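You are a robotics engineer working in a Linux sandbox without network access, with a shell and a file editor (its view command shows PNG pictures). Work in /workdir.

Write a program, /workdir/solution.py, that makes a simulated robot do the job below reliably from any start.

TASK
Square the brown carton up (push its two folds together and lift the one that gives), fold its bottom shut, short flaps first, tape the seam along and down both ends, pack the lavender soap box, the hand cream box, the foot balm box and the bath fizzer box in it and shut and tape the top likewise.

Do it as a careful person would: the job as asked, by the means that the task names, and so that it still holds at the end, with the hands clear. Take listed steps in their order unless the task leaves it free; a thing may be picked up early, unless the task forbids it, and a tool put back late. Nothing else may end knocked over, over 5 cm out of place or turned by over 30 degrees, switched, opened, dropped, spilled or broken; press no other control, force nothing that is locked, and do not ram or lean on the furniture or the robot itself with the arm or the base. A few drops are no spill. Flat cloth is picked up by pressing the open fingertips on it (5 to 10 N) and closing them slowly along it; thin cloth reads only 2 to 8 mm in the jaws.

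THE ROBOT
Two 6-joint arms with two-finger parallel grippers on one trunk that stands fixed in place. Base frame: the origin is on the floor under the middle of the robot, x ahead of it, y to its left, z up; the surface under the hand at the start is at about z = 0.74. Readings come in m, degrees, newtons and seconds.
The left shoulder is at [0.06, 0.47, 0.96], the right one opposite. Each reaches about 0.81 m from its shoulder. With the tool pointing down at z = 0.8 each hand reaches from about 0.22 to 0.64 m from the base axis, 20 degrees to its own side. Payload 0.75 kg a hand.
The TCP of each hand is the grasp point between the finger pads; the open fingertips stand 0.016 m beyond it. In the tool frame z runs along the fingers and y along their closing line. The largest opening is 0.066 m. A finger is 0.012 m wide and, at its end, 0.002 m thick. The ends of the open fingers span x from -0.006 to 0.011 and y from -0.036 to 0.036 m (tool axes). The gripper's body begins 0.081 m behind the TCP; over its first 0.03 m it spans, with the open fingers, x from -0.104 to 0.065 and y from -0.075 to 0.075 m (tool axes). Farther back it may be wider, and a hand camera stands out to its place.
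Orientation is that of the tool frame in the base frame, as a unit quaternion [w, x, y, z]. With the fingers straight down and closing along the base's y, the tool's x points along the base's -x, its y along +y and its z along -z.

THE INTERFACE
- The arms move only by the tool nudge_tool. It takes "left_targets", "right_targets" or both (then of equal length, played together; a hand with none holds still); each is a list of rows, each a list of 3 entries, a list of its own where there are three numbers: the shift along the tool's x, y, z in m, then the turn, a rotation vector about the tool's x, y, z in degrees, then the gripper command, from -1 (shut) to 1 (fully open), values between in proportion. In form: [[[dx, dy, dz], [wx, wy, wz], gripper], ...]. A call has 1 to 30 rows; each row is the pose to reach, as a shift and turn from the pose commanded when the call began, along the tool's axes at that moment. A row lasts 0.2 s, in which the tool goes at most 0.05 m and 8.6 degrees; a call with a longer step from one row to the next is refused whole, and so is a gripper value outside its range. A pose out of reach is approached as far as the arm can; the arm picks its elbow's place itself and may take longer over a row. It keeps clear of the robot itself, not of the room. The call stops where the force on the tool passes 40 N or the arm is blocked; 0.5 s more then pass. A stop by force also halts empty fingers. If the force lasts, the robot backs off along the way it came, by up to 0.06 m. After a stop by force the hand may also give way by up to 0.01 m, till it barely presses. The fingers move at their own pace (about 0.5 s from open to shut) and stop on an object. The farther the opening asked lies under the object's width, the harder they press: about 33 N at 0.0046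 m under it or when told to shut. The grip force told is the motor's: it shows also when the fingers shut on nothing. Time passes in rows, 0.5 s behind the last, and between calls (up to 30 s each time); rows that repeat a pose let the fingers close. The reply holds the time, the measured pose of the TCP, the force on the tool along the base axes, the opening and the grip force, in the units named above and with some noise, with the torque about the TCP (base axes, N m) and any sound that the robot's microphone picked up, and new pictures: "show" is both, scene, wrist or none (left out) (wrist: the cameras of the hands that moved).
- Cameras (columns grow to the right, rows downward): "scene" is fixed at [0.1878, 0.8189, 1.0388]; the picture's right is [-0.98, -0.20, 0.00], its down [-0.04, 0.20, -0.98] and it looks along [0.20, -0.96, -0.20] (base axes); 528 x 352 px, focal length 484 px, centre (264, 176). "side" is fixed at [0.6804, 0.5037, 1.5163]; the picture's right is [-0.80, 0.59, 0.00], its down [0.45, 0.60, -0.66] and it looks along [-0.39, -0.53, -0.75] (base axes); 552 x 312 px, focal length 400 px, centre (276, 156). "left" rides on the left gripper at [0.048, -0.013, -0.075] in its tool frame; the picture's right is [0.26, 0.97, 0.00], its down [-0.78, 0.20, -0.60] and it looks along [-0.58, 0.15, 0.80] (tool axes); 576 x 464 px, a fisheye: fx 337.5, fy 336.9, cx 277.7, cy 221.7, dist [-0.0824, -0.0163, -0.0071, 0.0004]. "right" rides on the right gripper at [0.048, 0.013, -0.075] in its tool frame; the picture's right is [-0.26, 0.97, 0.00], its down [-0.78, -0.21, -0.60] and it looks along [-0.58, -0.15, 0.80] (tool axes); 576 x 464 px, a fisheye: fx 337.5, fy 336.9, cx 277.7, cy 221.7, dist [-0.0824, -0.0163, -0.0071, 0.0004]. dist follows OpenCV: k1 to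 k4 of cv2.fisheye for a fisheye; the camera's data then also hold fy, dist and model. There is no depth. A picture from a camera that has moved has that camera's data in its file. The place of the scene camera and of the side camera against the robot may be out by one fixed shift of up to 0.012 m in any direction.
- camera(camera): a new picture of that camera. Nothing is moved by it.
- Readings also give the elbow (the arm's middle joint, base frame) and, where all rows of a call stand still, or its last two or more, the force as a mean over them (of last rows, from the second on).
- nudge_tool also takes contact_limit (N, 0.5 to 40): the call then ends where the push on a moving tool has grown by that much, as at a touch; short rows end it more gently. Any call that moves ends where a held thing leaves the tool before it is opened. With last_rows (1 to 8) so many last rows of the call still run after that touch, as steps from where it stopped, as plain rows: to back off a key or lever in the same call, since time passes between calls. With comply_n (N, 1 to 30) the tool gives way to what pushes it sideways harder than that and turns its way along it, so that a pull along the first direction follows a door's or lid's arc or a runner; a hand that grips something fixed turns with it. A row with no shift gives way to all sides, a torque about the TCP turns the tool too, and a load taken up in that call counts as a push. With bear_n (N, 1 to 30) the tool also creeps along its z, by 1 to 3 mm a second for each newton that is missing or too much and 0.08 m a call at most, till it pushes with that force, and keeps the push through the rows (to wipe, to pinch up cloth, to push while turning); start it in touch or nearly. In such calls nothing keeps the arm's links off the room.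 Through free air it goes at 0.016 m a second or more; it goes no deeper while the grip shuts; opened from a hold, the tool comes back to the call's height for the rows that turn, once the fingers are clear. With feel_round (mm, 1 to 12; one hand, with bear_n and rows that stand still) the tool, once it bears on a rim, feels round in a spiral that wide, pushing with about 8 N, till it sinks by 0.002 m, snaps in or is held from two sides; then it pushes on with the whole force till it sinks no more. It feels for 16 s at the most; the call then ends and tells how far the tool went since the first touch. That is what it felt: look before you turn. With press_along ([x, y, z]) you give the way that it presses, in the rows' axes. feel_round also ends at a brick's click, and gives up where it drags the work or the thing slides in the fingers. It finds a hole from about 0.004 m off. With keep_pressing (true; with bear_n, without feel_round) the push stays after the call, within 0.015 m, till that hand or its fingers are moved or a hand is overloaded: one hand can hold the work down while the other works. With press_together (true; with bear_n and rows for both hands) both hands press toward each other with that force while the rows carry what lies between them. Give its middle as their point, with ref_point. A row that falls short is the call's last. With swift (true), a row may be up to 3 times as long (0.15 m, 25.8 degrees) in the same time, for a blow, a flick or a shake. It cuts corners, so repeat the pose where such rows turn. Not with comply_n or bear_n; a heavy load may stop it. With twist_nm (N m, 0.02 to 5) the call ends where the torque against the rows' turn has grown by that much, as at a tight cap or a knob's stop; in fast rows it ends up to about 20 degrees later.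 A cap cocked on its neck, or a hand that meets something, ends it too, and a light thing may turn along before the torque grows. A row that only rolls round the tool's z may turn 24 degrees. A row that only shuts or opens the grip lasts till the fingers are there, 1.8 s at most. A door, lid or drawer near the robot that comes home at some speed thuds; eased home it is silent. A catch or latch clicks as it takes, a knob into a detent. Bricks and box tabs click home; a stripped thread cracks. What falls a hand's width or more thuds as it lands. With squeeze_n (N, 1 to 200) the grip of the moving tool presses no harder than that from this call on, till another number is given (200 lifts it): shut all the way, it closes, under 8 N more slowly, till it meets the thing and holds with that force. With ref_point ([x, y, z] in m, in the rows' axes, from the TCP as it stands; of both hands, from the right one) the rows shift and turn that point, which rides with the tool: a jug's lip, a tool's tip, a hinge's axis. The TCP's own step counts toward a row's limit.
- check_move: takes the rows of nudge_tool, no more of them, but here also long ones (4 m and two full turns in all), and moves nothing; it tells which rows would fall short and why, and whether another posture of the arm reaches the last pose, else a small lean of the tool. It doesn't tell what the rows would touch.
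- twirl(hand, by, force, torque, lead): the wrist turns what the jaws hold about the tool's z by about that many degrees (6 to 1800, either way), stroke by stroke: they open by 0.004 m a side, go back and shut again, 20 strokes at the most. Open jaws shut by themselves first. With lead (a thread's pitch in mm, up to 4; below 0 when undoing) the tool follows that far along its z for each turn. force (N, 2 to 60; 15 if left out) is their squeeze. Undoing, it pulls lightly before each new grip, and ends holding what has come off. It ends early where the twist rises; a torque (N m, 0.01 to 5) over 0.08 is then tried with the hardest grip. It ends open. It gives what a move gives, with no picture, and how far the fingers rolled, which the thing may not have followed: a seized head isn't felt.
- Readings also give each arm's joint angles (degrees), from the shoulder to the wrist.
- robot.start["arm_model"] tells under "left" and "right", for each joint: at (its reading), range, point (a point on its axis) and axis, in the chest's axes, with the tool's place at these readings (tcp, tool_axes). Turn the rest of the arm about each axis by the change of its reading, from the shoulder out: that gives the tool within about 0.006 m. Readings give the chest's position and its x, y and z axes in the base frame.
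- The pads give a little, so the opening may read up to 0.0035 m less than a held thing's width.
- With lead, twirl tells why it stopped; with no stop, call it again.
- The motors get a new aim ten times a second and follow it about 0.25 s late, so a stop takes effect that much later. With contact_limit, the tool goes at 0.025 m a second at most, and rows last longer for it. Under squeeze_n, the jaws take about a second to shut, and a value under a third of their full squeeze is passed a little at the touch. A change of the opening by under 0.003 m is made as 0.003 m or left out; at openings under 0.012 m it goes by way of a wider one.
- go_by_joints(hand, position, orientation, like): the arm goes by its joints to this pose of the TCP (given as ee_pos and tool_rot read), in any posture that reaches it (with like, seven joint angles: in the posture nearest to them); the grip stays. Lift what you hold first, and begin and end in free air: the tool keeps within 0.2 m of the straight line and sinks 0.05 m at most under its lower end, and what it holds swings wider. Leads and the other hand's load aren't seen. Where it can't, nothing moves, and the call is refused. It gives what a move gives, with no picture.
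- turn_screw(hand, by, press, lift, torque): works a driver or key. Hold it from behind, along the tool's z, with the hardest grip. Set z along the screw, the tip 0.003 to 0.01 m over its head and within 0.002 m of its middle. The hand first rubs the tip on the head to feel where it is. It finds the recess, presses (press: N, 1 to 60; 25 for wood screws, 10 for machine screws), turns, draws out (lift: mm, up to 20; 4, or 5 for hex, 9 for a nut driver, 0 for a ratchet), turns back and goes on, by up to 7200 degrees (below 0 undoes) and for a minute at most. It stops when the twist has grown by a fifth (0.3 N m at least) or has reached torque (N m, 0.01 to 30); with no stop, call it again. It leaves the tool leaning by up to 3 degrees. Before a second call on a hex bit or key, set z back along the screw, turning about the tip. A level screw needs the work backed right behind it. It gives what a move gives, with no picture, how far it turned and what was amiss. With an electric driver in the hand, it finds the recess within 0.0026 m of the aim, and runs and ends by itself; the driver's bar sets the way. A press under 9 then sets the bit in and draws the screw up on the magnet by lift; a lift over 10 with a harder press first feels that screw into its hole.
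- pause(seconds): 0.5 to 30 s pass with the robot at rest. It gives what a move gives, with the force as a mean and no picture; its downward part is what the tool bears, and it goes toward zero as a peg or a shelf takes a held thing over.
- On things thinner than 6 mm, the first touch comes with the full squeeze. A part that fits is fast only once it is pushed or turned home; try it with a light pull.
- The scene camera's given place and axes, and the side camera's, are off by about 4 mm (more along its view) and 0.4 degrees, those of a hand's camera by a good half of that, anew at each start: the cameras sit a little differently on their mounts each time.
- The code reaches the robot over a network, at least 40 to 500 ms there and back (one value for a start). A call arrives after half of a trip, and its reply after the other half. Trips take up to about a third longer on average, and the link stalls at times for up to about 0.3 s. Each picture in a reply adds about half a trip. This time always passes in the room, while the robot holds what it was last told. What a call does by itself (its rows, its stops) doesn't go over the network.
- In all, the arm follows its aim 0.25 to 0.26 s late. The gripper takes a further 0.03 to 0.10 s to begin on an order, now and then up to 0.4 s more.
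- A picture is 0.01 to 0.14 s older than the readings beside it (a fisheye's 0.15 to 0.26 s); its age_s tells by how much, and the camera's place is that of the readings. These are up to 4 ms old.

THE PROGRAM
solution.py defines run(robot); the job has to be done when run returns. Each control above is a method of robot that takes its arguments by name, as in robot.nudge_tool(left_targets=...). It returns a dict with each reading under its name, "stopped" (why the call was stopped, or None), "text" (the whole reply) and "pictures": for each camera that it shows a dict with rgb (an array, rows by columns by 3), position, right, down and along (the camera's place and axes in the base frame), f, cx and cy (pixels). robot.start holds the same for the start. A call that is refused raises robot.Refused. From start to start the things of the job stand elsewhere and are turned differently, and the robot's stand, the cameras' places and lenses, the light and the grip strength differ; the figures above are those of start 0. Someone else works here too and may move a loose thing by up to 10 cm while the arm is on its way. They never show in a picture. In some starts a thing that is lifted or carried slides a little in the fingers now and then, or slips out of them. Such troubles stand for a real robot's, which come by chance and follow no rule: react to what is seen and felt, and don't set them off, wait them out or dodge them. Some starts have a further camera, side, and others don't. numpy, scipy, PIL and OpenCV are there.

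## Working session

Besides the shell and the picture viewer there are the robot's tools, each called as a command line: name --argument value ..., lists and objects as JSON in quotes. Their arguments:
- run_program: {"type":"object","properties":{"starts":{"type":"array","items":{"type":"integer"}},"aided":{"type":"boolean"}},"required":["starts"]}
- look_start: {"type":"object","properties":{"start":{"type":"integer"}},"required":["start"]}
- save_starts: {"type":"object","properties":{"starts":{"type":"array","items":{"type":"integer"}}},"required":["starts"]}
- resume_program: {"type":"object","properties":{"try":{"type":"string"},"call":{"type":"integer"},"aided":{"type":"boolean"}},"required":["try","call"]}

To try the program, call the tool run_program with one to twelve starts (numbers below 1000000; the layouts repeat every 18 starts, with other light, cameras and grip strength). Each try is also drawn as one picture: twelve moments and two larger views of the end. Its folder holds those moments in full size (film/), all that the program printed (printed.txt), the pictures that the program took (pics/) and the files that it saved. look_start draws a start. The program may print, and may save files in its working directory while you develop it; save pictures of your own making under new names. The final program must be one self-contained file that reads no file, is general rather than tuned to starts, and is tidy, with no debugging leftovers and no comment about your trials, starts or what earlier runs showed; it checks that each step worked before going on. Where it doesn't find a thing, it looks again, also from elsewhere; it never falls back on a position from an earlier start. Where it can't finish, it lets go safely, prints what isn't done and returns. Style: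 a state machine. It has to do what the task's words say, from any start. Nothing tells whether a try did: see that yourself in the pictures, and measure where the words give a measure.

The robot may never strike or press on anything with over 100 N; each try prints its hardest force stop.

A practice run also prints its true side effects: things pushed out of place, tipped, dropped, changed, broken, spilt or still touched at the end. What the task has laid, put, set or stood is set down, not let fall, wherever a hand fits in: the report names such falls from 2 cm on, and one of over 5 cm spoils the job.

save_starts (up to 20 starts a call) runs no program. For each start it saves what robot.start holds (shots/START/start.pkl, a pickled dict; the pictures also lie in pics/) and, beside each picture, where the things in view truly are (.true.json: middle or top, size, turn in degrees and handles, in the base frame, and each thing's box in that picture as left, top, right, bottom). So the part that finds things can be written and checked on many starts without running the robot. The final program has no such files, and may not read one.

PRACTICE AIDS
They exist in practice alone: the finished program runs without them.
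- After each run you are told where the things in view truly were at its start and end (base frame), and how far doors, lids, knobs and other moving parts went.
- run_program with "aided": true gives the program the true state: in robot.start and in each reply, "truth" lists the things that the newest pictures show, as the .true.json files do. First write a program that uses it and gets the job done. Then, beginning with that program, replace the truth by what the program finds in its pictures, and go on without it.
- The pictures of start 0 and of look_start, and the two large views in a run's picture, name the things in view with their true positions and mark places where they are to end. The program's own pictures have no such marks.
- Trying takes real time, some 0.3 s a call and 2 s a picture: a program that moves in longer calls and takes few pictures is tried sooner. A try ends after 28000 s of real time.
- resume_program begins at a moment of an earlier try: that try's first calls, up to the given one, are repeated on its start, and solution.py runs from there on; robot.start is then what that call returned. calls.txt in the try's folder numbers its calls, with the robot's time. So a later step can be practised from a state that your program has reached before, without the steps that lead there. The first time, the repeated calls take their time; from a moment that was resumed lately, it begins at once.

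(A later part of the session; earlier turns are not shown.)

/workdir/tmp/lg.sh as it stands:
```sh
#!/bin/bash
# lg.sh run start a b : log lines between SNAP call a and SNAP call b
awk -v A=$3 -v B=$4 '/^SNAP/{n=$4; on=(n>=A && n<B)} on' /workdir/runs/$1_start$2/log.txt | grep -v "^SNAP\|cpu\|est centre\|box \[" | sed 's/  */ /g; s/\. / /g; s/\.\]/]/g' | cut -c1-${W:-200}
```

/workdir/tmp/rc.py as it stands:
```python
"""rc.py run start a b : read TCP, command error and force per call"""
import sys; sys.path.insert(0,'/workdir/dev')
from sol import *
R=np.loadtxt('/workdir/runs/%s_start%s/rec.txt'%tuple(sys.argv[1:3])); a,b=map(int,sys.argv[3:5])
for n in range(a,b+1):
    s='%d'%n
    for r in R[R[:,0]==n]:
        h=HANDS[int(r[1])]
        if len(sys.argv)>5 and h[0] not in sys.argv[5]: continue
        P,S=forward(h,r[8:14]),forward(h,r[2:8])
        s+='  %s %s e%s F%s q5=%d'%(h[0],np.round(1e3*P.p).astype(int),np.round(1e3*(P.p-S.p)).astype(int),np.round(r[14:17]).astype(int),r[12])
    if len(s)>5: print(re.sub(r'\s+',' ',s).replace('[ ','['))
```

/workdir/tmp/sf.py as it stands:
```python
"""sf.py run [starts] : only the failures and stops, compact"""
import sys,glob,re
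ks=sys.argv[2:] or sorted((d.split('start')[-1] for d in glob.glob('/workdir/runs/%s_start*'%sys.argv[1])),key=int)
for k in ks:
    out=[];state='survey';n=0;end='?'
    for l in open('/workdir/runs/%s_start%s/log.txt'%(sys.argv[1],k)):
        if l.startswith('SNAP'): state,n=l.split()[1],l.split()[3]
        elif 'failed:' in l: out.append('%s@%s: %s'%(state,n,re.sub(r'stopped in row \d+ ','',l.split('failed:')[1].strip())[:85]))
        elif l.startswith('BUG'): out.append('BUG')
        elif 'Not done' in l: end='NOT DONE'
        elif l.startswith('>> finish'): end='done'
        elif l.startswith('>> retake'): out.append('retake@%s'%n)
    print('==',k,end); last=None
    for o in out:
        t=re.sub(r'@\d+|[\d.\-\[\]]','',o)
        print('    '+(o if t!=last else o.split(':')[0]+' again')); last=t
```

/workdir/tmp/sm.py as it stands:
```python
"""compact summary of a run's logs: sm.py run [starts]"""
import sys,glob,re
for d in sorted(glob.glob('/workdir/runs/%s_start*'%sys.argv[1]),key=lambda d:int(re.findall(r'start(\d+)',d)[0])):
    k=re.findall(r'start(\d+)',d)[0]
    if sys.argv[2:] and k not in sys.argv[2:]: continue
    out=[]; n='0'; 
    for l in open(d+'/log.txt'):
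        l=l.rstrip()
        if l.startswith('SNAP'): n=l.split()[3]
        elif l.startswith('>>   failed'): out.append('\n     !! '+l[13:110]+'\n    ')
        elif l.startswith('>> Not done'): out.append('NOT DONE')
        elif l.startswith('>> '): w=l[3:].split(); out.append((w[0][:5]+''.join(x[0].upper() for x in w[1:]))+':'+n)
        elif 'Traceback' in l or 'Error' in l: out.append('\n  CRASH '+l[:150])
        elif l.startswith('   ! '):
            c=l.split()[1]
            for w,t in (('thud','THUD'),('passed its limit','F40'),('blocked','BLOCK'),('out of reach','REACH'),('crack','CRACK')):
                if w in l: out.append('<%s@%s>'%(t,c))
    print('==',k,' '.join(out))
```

run_program --starts '[28,32,33,35,38,41]' --aided true

```text
start 28: the program ran to its end; ended at 1518 s after 865 calls; force stops 0; side effects: none; picture: runs/099_start28/film.png
truly, at the start (base frame, m): brown carton middle [0.361, -0.142, 0.742], turned -75.0 degrees; lavender soap box middle [0.398, 0.065, 0.759], turned 14.0 degrees; brown carton inside top [0.318, -0.154, 0.813], turned -75.0 degrees; hand cream box middle [0.382, 0.149, 0.761], turned 14.0 degrees; foot balm box middle [0.533, 0.095, 0.758], turned 14.0 degrees; bath fizzer box middle [0.519, 0.179, 0.769], turned 14.0 degrees; brown carton back wall middle [0.398, -0.277, 0.751], turned to 178.0 degrees (shut 90.0, open 0.0); brown carton back bottom flap middle [0.315, -0.3, 0.751], turned to 0.0 degrees (shut 90.0, open 0.0); brown carton right bottom flap middle [0.327, -0.328, 0.744], turned to -0.0 degrees (shut 90.0, open 0.0); brown carton right wall middle [0.406, -0.306, 0.744], turned to 2.0 degrees (shut 90.0, open 0.0); brown carton front bottom flap middle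 [0.278, -0.165, 0.742], turned to 0.0 degrees (shut 90.0, open 0.0); brown carton left bottom flap middle [0.274, -0.135, 0.748], turned to 0.0 degrees (shut 90.0, open 0.0); brown carton left wall middle [0.353, -0.113, 0.748], turned to 2.0 degrees (shut 90.0, open 0.0); brown carton back top flap middle [0.482, -0.254, 0.751], turned to 0.0 degrees (shut 90.0, open 0.0); brown carton right top flap middle [0.486, -0.284, 0.744], turned to -0.0 degrees (shut 90.0, open 0.0); brown carton front top flap middle [0.445, -0.119, 0.742], turned to 0.0 degrees (shut 90.0, open 0.0)
truly, at the end (base frame, m): brown carton middle [0.355, -0.176, 0.792], turned 164.0 degrees; tape gun middle [0.434, -0.47, 0.769], turned -9.0 degrees; brown carton front top flap middle [0.365, -0.142, 0.843], turned to 90.6 degrees (shut 90.0, open 0.0); brown carton left top flap middle [0.437, -0.125, 0.836], turned to 94.8 degrees (shut 90.0, open 0.0); brown carton right top flap middle [0.31, -0.088, 0.835], turned to 96.8 degrees (shut 90.0, open 0.0); brown carton back top flap middle [0.383, -0.072, 0.843], turned to 90.7 degrees (shut 90.0, open 0.0); brown carton left wall middle [0.472, -0.135, 0.792], turned to 89.0 degrees (shut 90.0, open 0.0)
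truly, parts that move: brown carton back wall turns from 90 (shut) to 0 (open) degrees: 178 at the start, 45 to 178 on the way, 91 at the end; brown carton back bottom flap turns from 90 (shut) to 0 (open) degrees: 0 at the start, -6.6 to 90.9 on the way, 90.2 at the end; brown carton right bottom flap turns from 90 (shut) to 0 (open) degrees: -0 at the start, -0 to 168 on the way, 89.9 at the end; brown carton right wall turns from 90 (shut) to 0 (open) degrees: 2 at the start, 2 to 135 on the way, 89 at the end; brown carton front bottom flap turns from 90 (shut) to 0 (open) degrees: 0 at the start, -1.1 to 91.1 on the way, 90.1 at the end; brown carton left bottom flap turns from 90 (shut) to 0 (open) degrees: 0 at the start, 0 to 155.7 on the way, 90 at the end; brown carton left wall turns from 90 (shut) to 0 (open) degrees: 2 at the start, 2 to 135 on the way, 89 at the end; brown carton back top flap turns from 90 (shut) to 0 (open) degrees: 0 at the start, -154.4 to 90.7 on the way, 90.7 at the end

start 32: the program ran to its end; ended at 1840 s after 965 calls; force stops 0; side effects: none; picture: runs/099_start32/film.png
truly, at the start (base frame, m): brown carton middle [0.365, -0.209, 0.742], turned -107.0 degrees; lavender soap box middle [0.522, 0.079, 0.759], turned 95.0 degrees; brown carton inside top [0.323, -0.196, 0.813], turned -107.0 degrees; hand cream box middle [0.437, 0.078, 0.761], turned 95.0 degrees; foot balm box middle [0.516, 0.217, 0.758], turned 95.0 degrees; bath fizzer box middle [0.431, 0.218, 0.769], turned 95.0 degrees; grey gift tray middle [0.477, 0.144, 0.746], turned 95.0 degrees; brown carton left bottom flap middle [0.295, -0.156, 0.748], turned to 0.0 degrees (shut 90.0, open 0.0); brown carton left wall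 middle [0.374, -0.18, 0.748], turned to 2.0 degrees (shut 90.0, open 0.0); brown carton front bottom flap middle [0.283, -0.184, 0.742], turned to 0.0 degrees (shut 90.0, open 0.0); brown carton left top flap middle [0.453, -0.203, 0.748], turned to 0.0 degrees (shut 90.0, open 0.0); brown carton back bottom flap middle [0.243, -0.318, 0.751], turned to 0.0 degrees (shut 90.0, open 0.0); brown carton front top flap middle [0.448, -0.233, 0.742], turned to 0.0 degrees (shut 90.0, open 0.0); brown carton back wall middle [0.325, -0.343, 0.751], turned to 178.0 degrees (shut 90.0, open 0.0); brown carton back top flap middle [0.408, -0.368, 0.751], turned to 0.0 degrees (shut 90.0, open 0.0); red pajama shorts middle [0.689, 0.11, 0.773], its own corners (two of the hem, then the upper outer ends) [[0.643, 0.121, 0.741], [0.652, -0.009, 0.741], [0.756, -0.008, 0.746], [0.782, 0.14, 0.742]], the middle of its top edge [0.709, 0.035, 0.741], 18% lying open
truly, at the end (base frame, m): brown carton middle [0.355, -0.183, 0.792], turned 159.0 degrees; tape gun middle [0.352, -0.646, 0.769], turned -5.0 degrees; brown carton front top flap middle [0.367, -0.149, 0.843], turned to 90.3 degrees (shut 90.0, open 0.0); brown carton right top flap middle [0.316, -0.09, 0.837], turned to 92.9 degrees (shut 90.0, open 0.0); brown carton back top flap middle [0.387, -0.08, 0.843], turned to 90.4 degrees (shut 90.0, open 0.0); grey gift tray middle [0.47, 0.15, 0.746], turned 96.0 degrees
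truly, parts that move: brown carton left bottom flap turns from 90 (shut) to 0 (open) degrees: 0 at the start, 0 to 155.6 on the way, 89.7 at the end; brown carton left wall turns from 90 (shut) to 0 (open) degrees: 2 at the start, 2 to 135 on the way, 87.2 at the end; brown carton front bottom flap turns from 90 (shut) to 0 (open) degrees: 0 at the start, 0 to 90.6 on the way, 90.2 at the end; brown carton left top flap turns from 90 (shut) to 0 (open) degrees: 0 at the start, 0 to 149.6 on the way, 91.2 at the end; brown carton back bottom flap turns from 90 (shut) to 0 (open) degrees: 0 at the start, -4.3 to 90.5 on the way, 90 at the end; brown carton front top flap turns from 90 (shut) to 0 (open) degrees: 0 at the start, -151.9 to 90.6 on the way, 90.3 at the end; brown carton back wall turns from 90 (shut) to 0 (open) degrees: 178 at the start, 45 to 178 on the way, 92.8 at the end; brown carton back top flap turns from 90 (shut) to 0 (open) degrees: 0 at the start, -153.1 to 90.4 on the way, 90.4 at the end

start 33: the program ran to its end; ended at 1713 s after 974 calls; force stops 0; side effects: none; picture: runs/099_start33/film.png
truly, at the start (base frame, m): brown carton middle [0.405, -0.103, 0.742], turned -85.0 degrees; lavender soap box middle [0.518, 0.241, 0.759], turned 88.0 degrees; brown carton inside top [0.361, -0.107, 0.813], turned -85.0 degrees; hand cream box middle [0.433, 0.25, 0.761], turned 88.0 degrees; foot balm box middle [0.528, 0.379, 0.758], turned 88.0 degrees; bath fizzer box middle [0.444, 0.39, 0.769], turned 88.0 degrees; grey gift tray middle [0.481, 0.31, 0.746], turned 88.0 degrees; brown carton left bottom flap middle [0.32, -0.081, 0.748], turned to 0.0 degrees (shut 90.0, open 0.0); brown carton front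 bottom flap middle [0.319, -0.111, 0.742], turned to 0.0 degrees (shut 90.0, open 0.0); brown carton left wall middle [0.403, -0.073, 0.748], turned to 2.0 degrees (shut 90.0, open 0.0); brown carton back bottom flap middle [0.332, -0.25, 0.751], turned to 0.0 degrees (shut 90.0, open 0.0); brown carton back wall middle [0.418, -0.243, 0.751], turned to 178.0 degrees (shut 90.0, open 0.0); brown carton left top flap middle [0.485, -0.066, 0.748], turned to 0.0 degrees (shut 90.0, open 0.0); brown carton front top flap middle [0.491, -0.095, 0.742], turned to 0.0 degrees (shut 90.0, open 0.0); brown carton right bottom flap middle [0.339, -0.28, 0.744], turned to -0.0 degrees (shut 90.0, open 0.0); brown carton right wall middle [0.421, -0.273, 0.744], turned to 2.0 degrees (shut 90.0, open 0.0)
truly, at the end (base frame, m): brown carton middle [0.363, -0.187, 0.792], turned 161.0 degrees; lavender soap box middle [0.431, -0.162, 0.762], turned 72.0 degrees; brown carton front top flap middle [0.368, -0.17, 0.874], turned to 29.9 degrees (shut 90.0, open 0.0); grey gift tray middle [0.481, 0.31, 0.746], turned 88.0 degrees; tape gun middle [0.516, -0.196, 0.811], turned -89.0 degrees; brown carton left top flap middle [0.445, -0.141, 0.837], turned to 93.3 degrees (shut 90.0, open 0.0); brown carton right top flap middle [0.32, -0.095, 0.838], turned to 91.9 degrees (shut 90.0, open 0.0); brown carton back top flap middle [0.397, -0.065, 0.874], turned to 29.4 degrees (shut 90.0, open 0.0); brown carton left wall middle [0.479, -0.151, 0.792], turned to 87.2 degrees (shut 90.0, open 0.0)
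truly, parts that move: brown carton left bottom flap turns from 90 (shut) to 0 (open) degrees: 0 at the start, 0 to 160.2 on the way, 89.7 at the end; brown carton front bottom flap turns from 90 (shut) to 0 (open) degrees: 0 at the start, -1.7 to 90.7 on the way, 90 at the end; brown carton left wall turns from 90 (shut) to 0 (open) degrees: 2 at the start, 2 to 132.5 on the way, 87.2 at the end; brown carton back bottom flap turns from 90 (shut) to 0 (open) degrees: 0 at the start, -6.1 to 90.5 on the way, 90 at the end; brown carton back wall turns from 90 (shut) to 0 (open) degrees: 178 at the start, 47.5 to 178 on the way, 92.8 at the end; brown carton left top flap turns from 90 (shut) to 0 (open) degrees: 0 at the start, 0 to 149.4 on the way, 93.3 at the end; brown carton front top flap turns from 90 (shut) to 0 (open) degrees: 0 at the start, -152.7 to 90.5 on the way, 29.9 at the end; brown carton right bottom flap turns from 90 (shut) to 0 (open) degrees: -0 at the start, -0 to 161.3 on the way, 89.7 at the end

start 35: the program ran to its end; ended at 1536 s after 887 calls; force stops 0; side effects: none; picture: runs/099_start35/film.png
truly, at the start (base frame, m): brown carton middle [0.427, -0.169, 0.742], turned -118.0 degrees; lavender soap box middle [0.462, 0.116, 0.759], turned 159.0 degrees; brown carton inside top [0.388, -0.148, 0.813], turned -118.0 degrees; hand cream box middle [0.426, 0.039, 0.761], turned 159.0 degrees; foot balm box middle [0.336, 0.171, 0.758], turned 159.0 degrees; bath fizzer box middle [0.297, 0.095, 0.769], turned 159.0 degrees; brown carton back bottom flap middle [0.285, -0.251, 0.751], turned to 0.0 degrees (shut 90.0, open 0.0); brown carton front bottom flap middle [0.351, -0.128, 0.742], turned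 to 0.0 degrees (shut 90.0, open 0.0); brown carton left bottom flap middle [0.369, -0.103, 0.748], turned to 0.0 degrees (shut 90.0, open 0.0); brown carton right bottom flap middle [0.274, -0.279, 0.744], turned to -0.0 degrees (shut 90.0, open 0.0); brown carton back wall middle [0.361, -0.292, 0.751], turned to 178.0 degrees (shut 90.0, open 0.0); brown carton left wall middle [0.442, -0.142, 0.748], turned to 2.0 degrees (shut 90.0, open 0.0); grey gift tray middle [0.384, 0.104, 0.746], turned 159.0 degrees; brown carton right wall middle [0.346, -0.318, 0.744], turned to 2.0 degrees (shut 90.0, open 0.0); brown carton back top flap middle [0.437, -0.333, 0.751], turned to 0.0 degrees (shut 90.0, open 0.0); brown carton left top flap middle [0.514, -0.181, 0.748], turned to 0.0 degrees (shut 90.0, open 0.0)
truly, at the end (base frame, m): brown carton middle [0.352, -0.183, 0.792], turned 162.0 degrees; tape gun middle [0.427, -0.525, 0.769], turned 12.0 degrees; brown carton front top flap middle [0.363, -0.149, 0.843], turned to 90.3 degrees (shut 90.0, open 0.0); brown carton left top flap middle [0.433, -0.135, 0.839], turned to 90.6 degrees (shut 90.0, open 0.0); brown carton right top flap middle [0.308, -0.092, 0.838], turned to 92.5 degrees (shut 90.0, open 0.0); brown carton back top flap middle [0.379, -0.078, 0.843], turned to 90.4 degrees (shut 90.0, open 0.0); brown carton left wall middle [0.468, -0.144, 0.792], turned to 87.4 degrees (shut 90.0, open 0.0); grey gift tray middle [0.385, 0.111, 0.746], turned 159.0 degrees
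truly, parts that move: brown carton back bottom flap turns from 90 (shut) to 0 (open) degrees: 0 at the start, -5.6 to 90.6 on the way, 90.3 at the end; brown carton front bottom flap turns from 90 (shut) to 0 (open) degrees: 0 at the start, -1.3 to 90.5 on the way, 90.2 at the end; brown carton left bottom flap turns from 90 (shut) to 0 (open) degrees: 0 at the start, 0 to 155.7 on the way, 89.9 at the end; brown carton right bottom flap turns from 90 (shut) to 0 (open) degrees: -0 at the start, -0 to 168.7 on the way, 89.9 at the end; brown carton back wall turns from 90 (shut) to 0 (open) degrees: 178 at the start, 45 to 178 on the way, 92.6 at the end; brown carton left wall turns from 90 (shut) to 0 (open) degrees: 2 at the start, 2 to 135 on the way, 87.4 at the end; brown carton right wall turns from 90 (shut) to 0 (open) degrees: 2 at the start, 2 to 135 on the way, 87.4 at the end; brown carton back top flap turns from 90 (shut) to 0 (open) degrees: 0 at the start, -153.1 to 90.5 on the way, 90.4 at the end

start 38: the program ran to its end; ended at 1453 s after 839 calls; force stops 0; side effects: none; picture: runs/099_start38/film.png
truly, at the start (base frame, m): brown carton middle [0.293, -0.215, 0.742], turned -79.0 degrees; lavender soap box middle [0.372, 0.223, 0.759], turned -113.0 degrees; brown carton inside top [0.249, -0.224, 0.813], turned -79.0 degrees; hand cream box middle [0.448, 0.184, 0.761], turned -113.0 degrees; foot balm box middle [0.314, 0.097, 0.758], turned -113.0 degrees; bath fizzer box middle [0.389, 0.057, 0.769], turned -113.0 degrees; brown carton back top flap middle [0.404, -0.336, 0.751], turned to 0.0 degrees (shut 90.0, open 0.0); brown carton back wall middle [0.32, -0.353, 0.751], turned to 178.0 degrees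 (shut 90.0, open 0.0); grey gift tray middle [0.382, 0.145, 0.746], turned -113.0 degrees; brown carton front top flap middle [0.377, -0.199, 0.742], turned to 0.0 degrees (shut 90.0, open 0.0); brown carton back bottom flap middle [0.235, -0.369, 0.751], turned to 0.0 degrees (shut 90.0, open 0.0); brown carton left top flap middle [0.368, -0.17, 0.748], turned to 0.0 degrees (shut 90.0, open 0.0); brown carton left wall middle [0.287, -0.186, 0.748], turned to 2.0 degrees (shut 90.0, open 0.0); brown carton front bottom flap middle [0.208, -0.232, 0.742], turned to 0.0 degrees (shut 90.0, open 0.0); brown carton left bottom flap middle [0.206, -0.202, 0.748], turned to 0.0 degrees (shut 90.0, open 0.0); carton leaflet middle [0.677, -0.307, 0.873], turned -89.0 degrees
truly, at the end (base frame, m): brown carton middle [0.352, -0.18, 0.792], turned 161.0 degrees; tape gun middle [0.375, -0.594, 0.769], turned 17.0 degrees; brown carton front top flap middle [0.364, -0.147, 0.843], turned to 90.4 degrees (shut 90.0, open 0.0); brown carton left top flap middle [0.436, -0.135, 0.838], turned to 91.2 degrees (shut 90.0, open 0.0); grey gift tray middle [0.383, 0.158, 0.746], turned -113.0 degrees; brown carton right top flap middle [0.312, -0.088, 0.837], turned to 93.5 degrees (shut 90.0, open 0.0); brown carton left wall middle [0.47, -0.145, 0.792], turned to 87.6 degrees (shut 90.0, open 0.0); brown carton back top flap middle [0.383, -0.077, 0.843], turned to 90.4 degrees (shut 90.0, open 0.0)
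truly, parts that move: brown carton back top flap turns from 90 (shut) to 0 (open) degrees: 0 at the start, -154.9 to 90.5 on the way, 90.4 at the end; brown carton back wall turns from 90 (shut) to 0 (open) degrees: 178 at the start, 45 to 178 on the way, 92.4 at the end; brown carton front top flap turns from 90 (shut) to 0 (open) degrees: 0 at the start, -151.7 to 90.7 on the way, 90.4 at the end; brown carton back bottom flap turns from 90 (shut) to 0 (open) degrees: 0 at the start, -9.8 to 90.6 on the way, 90.2 at the end; brown carton left top flap turns from 90 (shut) to 0 (open) degrees: 0 at the start, 0 to 149.5 on the way, 91.2 at the end; brown carton left wall turns from 90 (shut) to 0 (open) degrees: 2 at the start, 2 to 135 on the way, 87.6 at the end; brown carton front bottom flap turns from 90 (shut) to 0 (open) degrees: 0 at the start, 0 to 90.5 on the way, 90.2 at the end; brown carton left bottom flap turns from 90 (shut) to 0 (open) degrees: 0 at the start, 0 to 160.2 on the way, 89.8 at the end

start 41: the program ran to its end; ended at 1463 s after 749 calls; force stops 0; side effects: care tray was pushed out of place; care carton right is still touched; care carton back is still touched; care carton left is still touched; care carton back top is still touched; care carton right top is still touched; picture: runs/099_start41/film.png
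truly, at the start (base frame, m): brown carton middle [0.452, -0.242, 0.742], turned -113.0 degrees; lavender soap box middle [0.405, 0.018, 0.759], turned 37.0 degrees; brown carton inside top [0.411, -0.225, 0.813], turned -113.0 degrees; hand cream box middle [0.359, 0.089, 0.761], turned 37.0 degrees; foot balm box middle [0.518, 0.097, 0.758], turned 37.0 degrees; bath fizzer box middle [0.473, 0.169, 0.769], turned 37.0 degrees; brown carton back wall middle [0.398, -0.371, 0.751], turned to 178.0 degrees (shut 90.0, open 0.0); brown carton back top flap middle [0.477, -0.405, 0.751], turned to 0.0 degrees (shut 90.0, open 0.0); brown carton back bottom flap middle [0.318, -0.338, 0.751], turned to 0.0 degrees (shut 90.0, open 0.0); brown carton front top flap middle [0.532, -0.276, 0.742], turned to 0.0 degrees (shut 90.0, open 0.0); brown carton right bottom flap middle [0.31, -0.367, 0.744], turned to -0.0 degrees (shut 90.0, open 0.0); brown carton left wall middle [0.464, -0.215, 0.748], turned to 2.0 degrees (shut 90.0, open 0.0); brown carton left top flap middle [0.54, -0.247, 0.748], turned to 0.0 degrees (shut 90.0, open 0.0); brown carton front bottom flap middle [0.373, -0.209, 0.742], turned to 0.0 degrees (shut 90.0, open 0.0); tape gun middle [0.498, -0.549, 0.769], turned 22.0 degrees; brown carton left bottom flap middle [0.388, -0.182, 0.748], turned to 0.0 degrees (shut 90.0, open 0.0)
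truly, at the end (base frame, m): brown carton middle [0.308, 0.466, 0.958], turned 129.0 degrees; lavender soap box middle [0.416, 0.189, 0.759], turned 39.0 degrees; hand cream box middle [0.367, 0.259, 0.761], turned 39.0 degrees; foot balm box middle [0.526, 0.273, 0.758], turned 39.0 degrees; brown carton left wall middle [0.288, 0.393, 1.061], turned to 92.8 degrees (shut 90.0, open 0.0); brown carton left bottom flap middle [0.271, 0.439, 1.057], turned to 108.1 degrees (shut 90.0, open 0.0); brown carton left top flap middle [0.29, 0.325, 1.013], turned to -0.1 degrees (shut 90.0, open 0.0); brown carton front bottom flap middle [0.285, 0.523, 1.011], turned to 41.0 degrees (shut 90.0, open 0.0); brown carton back bottom flap middle [0.204, 0.492, 1.044], turned to 50.8 degrees (shut 90.0, open 0.0); brown carton back wall middle [0.181, 0.424, 1.011], turned to 87.3 degrees (shut 90.0, open 0.0); brown carton front top flap middle [0.31, 0.395, 0.909], turned to 0.2 degrees (shut 90.0, open 0.0); brown carton right bottom flap middle [0.217, 0.512, 0.956], turned to 102.8 degrees (shut 90.0, open 0.0); brown carton back top flap middle [0.185, 0.355, 0.961], turned to 3.2 degrees (shut 90.0, open 0.0); tape gun middle [0.496, -0.549, 0.769], turned 21.0 degrees; grey gift tray middle [0.443, 0.263, 0.746], turned 39.0 degrees
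truly, parts that move: brown carton back wall turns from 90 (shut) to 0 (open) degrees: 178 at the start, 45 to 178 on the way, 87.3 at the end; brown carton back top flap turns from 90 (shut) to 0 (open) degrees: 0 at the start, -0.9 to 12.2 on the way, 3.2 at the end; brown carton back bottom flap turns from 90 (shut) to 0 (open) degrees: 0 at the start, -7.6 to 91.5 on the way, 50.8 at the end; brown carton front top flap turns from 90 (shut) to 0 (open) degrees: 0 at the start, -1.3 to 7.3 on the way, 0.2 at the end; brown carton right bottom flap turns from 90 (shut) to 0 (open) degrees: -0 at the start, -0 to 172 on the way, 102.8 at the end; brown carton left wall turns from 90 (shut) to 0 (open) degrees: 2 at the start, 2 to 135 on the way, 92.8 at the end; brown carton left top flap turns from 90 (shut) to 0 (open) degrees: 0 at the start, -0.1 to 0 on the way, -0.1 at the end; brown carton front bottom flap turns from 90 (shut) to 0 (open) degrees: 0 at the start, 0 to 90.5 on the way, 41 at the end
```

```bash
cd /workdir; python3 tmp/sf.py 099; python3 tmp/sm.py 099 33 41 32
```

```text
== 28 done
    pick_box@535: the hands were stopped: (left hand): the held thing left the tool; the commanded pose
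== 32 done
    tape@293: the left hand cannot reach [ 0.428 -0.102  0.993]
== 33 NOT DONE
    tape@616: the right hand was stopped on its way: (right hand): the held thing left the tool; th
    draw_back@622: the tape gun does not show
    fetch_gun@688: the tape gun does not show
    fetch_gun@758 again
    fetch_gun@827 again
    fetch_gun@906 again
== 35 done
    check_gun@791: the tape gun does not show
== 38 done
== 41 NOT DONE
    tape@341: no tape comes off the roll on the far end
    fold_long_flaps@441: the long flaps do not go down
    fold_short_flaps@483: the fingers missed the flap
    fold_short_flaps@512 again
    tape@597: the right hand cannot reach [0.442 0.03  1.083]
    look_again@615: the carton does not stand as it should
    look_again@646 again
    look_again@676 again
    look_again@706 again
== 32 surve:0 calib:16 takeS:83 clearT:85 alignF:114 sightF:128 openF:158 strai:180 standU:203 foldSF:220 foldLF:237 fetchG:271 tape:293 
     !! the left hand cannot reach [ 0.428 -0.102  0.993]
     drawB:336 lookA:354 foldLF:367 fetchG:402 tape:422 tapeE:459 returG:498 checkT:524 turnO:534 spreaF:560 pickB:610 setB:623 pickB:636 setB:653 pickB:665 setB:679 pickB:691 setB:707 foldSF:728 foldLF:765 fetchG:785 tape:805 tapeE:845 returG:880 checkT:909 clearC:919 checkG:923 returT:933 finis:960
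== 33 surve:0 calib:16 takeS:97 clearT:99 alignF:101 sightF:114 openF:141 strai:166 standU:189 foldSF:207 foldLF:223 fetchG:258 tape:280 tapeE:321 returG:358 checkT:383 turnO:393 spreaF:418 pickB:451 setB:462 pickB:471 setB:483 pickB:495 setB:507 pickB:517 setB:528 foldSF:544 foldLF:577 fetchG:596 tape:616 
     !! the right hand was stopped on its way: stopped in row 13 (right hand): the held thing left the to
     drawB:622 
     !! the tape gun does not show
     drawB:650 lookA:658 foldLF:669 fetchG:688 
     !! the tape gun does not show
     drawB:720 lookA:728 foldLF:738 fetchG:758 
     !! the tape gun does not show
     drawB:790 lookA:798 foldLF:808 fetchG:827 
     !! the tape gun does not show
     drawB:871 lookA:878 foldLF:888 fetchG:906 
     !! the tape gun does not show
     giveU:941 NOT DONE
== 41 surve:0 calib:16 takeS:84 clearT:86 alignF:105 sightF:116 alignF:149 sightF:165 openF:193 strai:215 standU:238 foldSF:257 foldLF:274 fetchG:314 tape:341 
     !! no tape comes off the roll on the far end
     drawB:411 lookA:428 foldLF:441 
     !! the long flaps do not go down
     drawB:464 lookA:472 foldSF:483 
     !! the fingers missed the flap
     drawB:493 lookA:501 foldSF:512 
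     !! the fingers missed the flap
     drawB:522 lookA:530 foldLF:541 fetchG:569 tape:597 
     !! the right hand cannot reach [0.442 0.03  1.083]
     drawB:602 lookA:615 
     !! the carton does not stand as it should
     drawB:638 lookA:646 
     !! the carton does not stand as it should
     drawB:668 lookA:676 
     !! the carton does not stand as it should
     drawB:698 lookA:706 
     !! the carton does not stand as it should
     giveU:728 NOT DONE
```

View /workdir/runs/099_start33/film.png

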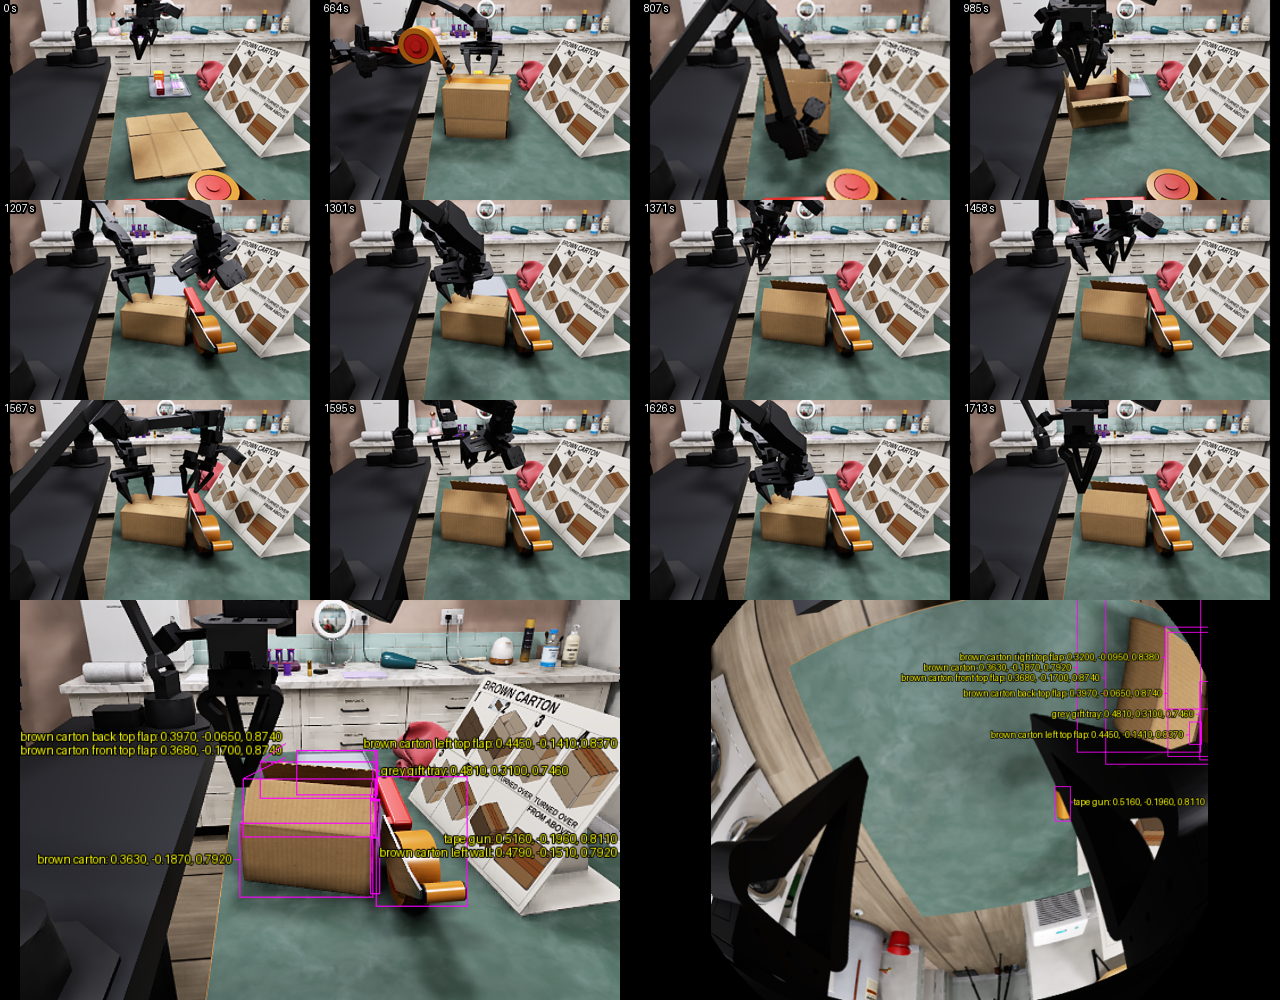

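```bash
cd /workdir && bash tmp/lg.sh 099 33 596 660 | cut -c1-250 | head -30; python3 tmp/rc.py 099 33 604 622 r; grep -n "hold" runs/099_start33/log.txt | head; sed -n 616,621p runs/099_start33/calls.txt
```

```text
>> fetch gun
 fit#603 [ 0.383 -0.109 0.845] yaw 160.3 skew -3.5 [91 93 90 84] share 0.74 n 438 moved [0 1]
 hold 12.6 w 21.7
>> tape
 ! 618 stopped in row 13 (right hand): the held thing left the tool; the commanded pose is now the measured one
 TROUBLE the right hand was stopped on its way: stopped in row 13 (right hand): the held thing left the tool; the commanded pose is now the measured one ['step', 'tape', 'go', 'travel', 'expect']
#618 t=1206.3 l e[-0.8 0.4 -3.1] 0.2° F[-1.5 0.4 4.5] w65.9 r e[ 2.4 1.2 -0.2] 0.4° F[ 0.1 -0.6 -0.8] w0.0
>> failed: the right hand was stopped on its way: stopped in row 13 (right hand): the held thing left the tool; the commanded pose is now the measured one
 box#621 [ 0.384 -0.11 0.792] yaw 161.3 up [-0.003 0.005 1 ] rms 1.3 btf=89 bw=92 fbf=90 ftf=90 ltf=89 lw=87 rtf=91 rw=87
>> draw back
 TROUBLE the tape gun does not show ['step', 'draw_back', 'empty_hand', 'find_gun']
#646 t=1236.8 l e[ 0.7 0.8 11.4] 0.9° F[ 1.2 -2.1 -0.8] w66.0 r e[ 0.3 -1.8 -3.4] 0.7° F[3 3.7 0 ] w66.0
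>> failed: the tape gun does not show
 box#649 [ 0.383 -0.11 0.792] yaw 161.3 up [ 0 -0 1] rms 1.3 btf=29 bw=92 ftf=29 ltf=89 lw=87 rtf=91 rw=87
>> draw back
 box#657 [ 0.383 -0.11 0.792] yaw 161.3 up [ 0 -0 1] rms 1.3 btf=29 bw=92 ftf=29 ltf=89 lw=87 rtf=91 rw=87
>> look again
 fit#665 [ 0.384 -0.109 0.845] yaw 161.0 skew -2.4 [47 71 78 84] share 0.33 n 375 moved [ 1 -1]
 fit#665 [ 0.386 -0.105 0.845] yaw 164.5 skew 1.0 [-94 -17 -70 20] share 0.36 n 274 moved [3 4]
 fit#665 [ 0.384 -0.111 0.845] yaw 160.6 skew -2.5 [ 17 -19 27 20] share 0.52 n 342 moved [ 1 -2]
 fit#665 [ 0.384 -0.111 0.845] yaw 160.4 skew -2.8 [-31 81 -40 80] share 0.27 n 369 moved [ 1 -2]
 fit#665 [ 0.384 -0.111 0.845] yaw 160.7 skew -2.6 [17 81 27 80] share 0.47 n 379 moved [ 1 -2]
 fit#665 [ 0.384 -0.11 0.845] yaw 161.2 skew -2.7 [34 91 28 90] share 0.66 n 393 moved [ 1 -1]
 fit#665 [ 0.384 -0.11 0.845] yaw 160.8 skew -2.7 [90 91 28 90] share 0.22 n 375 moved [ 1 -2]
 box#668 [ 0.383 -0.11 0.792] yaw 161.3 up [0 0 1] rms 1.3 bbf=90 btf=29 bw=92 fbf=90 ftf=29 lbf=89 ltf=89 lw=87 rbf=89 rtf=91 rw=87
 tray true [0.481, 0.31, 0.746] 88.0 est-true [ 3 3 -6]
604 r [419 -420 881] e[5 -275 -202] F[6 1 0] q5=51
605 r [395 -453 859] e[-24 -29 -25] F[6 2 -1] q5=48
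606 r [395 -453 859] e[0 4 -3] F[4 0 -1] q5=48
608 r [393 -449 779] e[-1 8 -83] F[2 -1 2] q5=33
609 r [392 -451 778] e[2 0 3] F[-1 0 0] q5=33
610 r [391 -452 767] e[1 4 -8] F[-1 0 2] q5=32
611 r [392 -452 767] e[3 3 2] F[2 1 6] q5=31
612 r [390 -454 912] e[0 1 147] F[2 0 -8] q5=60
613 r [390 -455 913] e[-6 1 -11] F[2 0 -6] q5=60
614 r [390 -455 914] e[-6 1 -10] F[3 1 -7] q5=60
616 r [390 -454 914] e[-5 1 -10] F[3 0 -7] q5=60
617 r [390 -454 914] e[-5 1 -10] F[3 1 -6] q5=60
622 r [496 -253 972] e[0 0 0] F[-1 0 0] q5=45
72:   hold 15.0 w 21.7
76:   hold 15.4 w 21.7
220:   hold 12.6 w 21.7
616 1201.7 s pause
617 1202.5 s nudge_tool
618 1206.3 s nudge_tool
619 1206.5 s camera
620 1206.8 s camera
621 1207.0 s camera
```

```bash
cd /workdir && for f in runs/0[6-9]*/log.txt; do awk -v f=$f '/^>> /&&!/failed/{s=$0} /^   ! .*left the tool/{print f, s, $2, $6, $7}' $f; done | cut -c6-120; echo; for f in runs/0[7-9]*/log.txt; do n=$(grep -c "^>> retake" $f); [ $n -gt 0 ] && echo -n "$f:$n "; done; echo; for f in runs/0[7-9]*/log.txt; do n=$(grep -c "^>> fetch gun" $f); echo -n "$n+"; done | sed 's/$/0\n/' | bc
```

```text
070_start1/log.txt  295 4 (right
077_start1/log.txt >> pack 541 3 (left
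079_start1/log.txt >> tape 285 5 (right
079_start9/log.txt >> fold short flaps 250 3 (left
083_start22/log.txt >> fetch gun 284 9 (right
089_start24/log.txt >> pick box 937 5 (left
090_start17/log.txt >> fold short flaps 234 3 (left
090_start17/log.txt >> fold short flaps 236 4 (left
090_start17/log.txt >> fetch gun 686 9 (right
090_start24/log.txt >> fold short flaps 237 4 (left
090_start24/log.txt >> fold short flaps 239 4 (left
096_start17/log.txt >> return gun 379 8 (right
098_start29/log.txt >> return gun 380 1 (right
099_start28/log.txt >> pick box 549 5 (left
099_start33/log.txt >> tape 618 13 (right
099_start38/log.txt >> fold short flaps 238 4 (right
099_start41/log.txt >> fold short flaps 266 4 (left

runs/079_start11/log.txt:1 runs/079_start3/log.txt:3 runs/096_start18/log.txt:13 runs/096_start30/log.txt:2 runs/098_start29/log.txt:1 bash: bc: command not found
```

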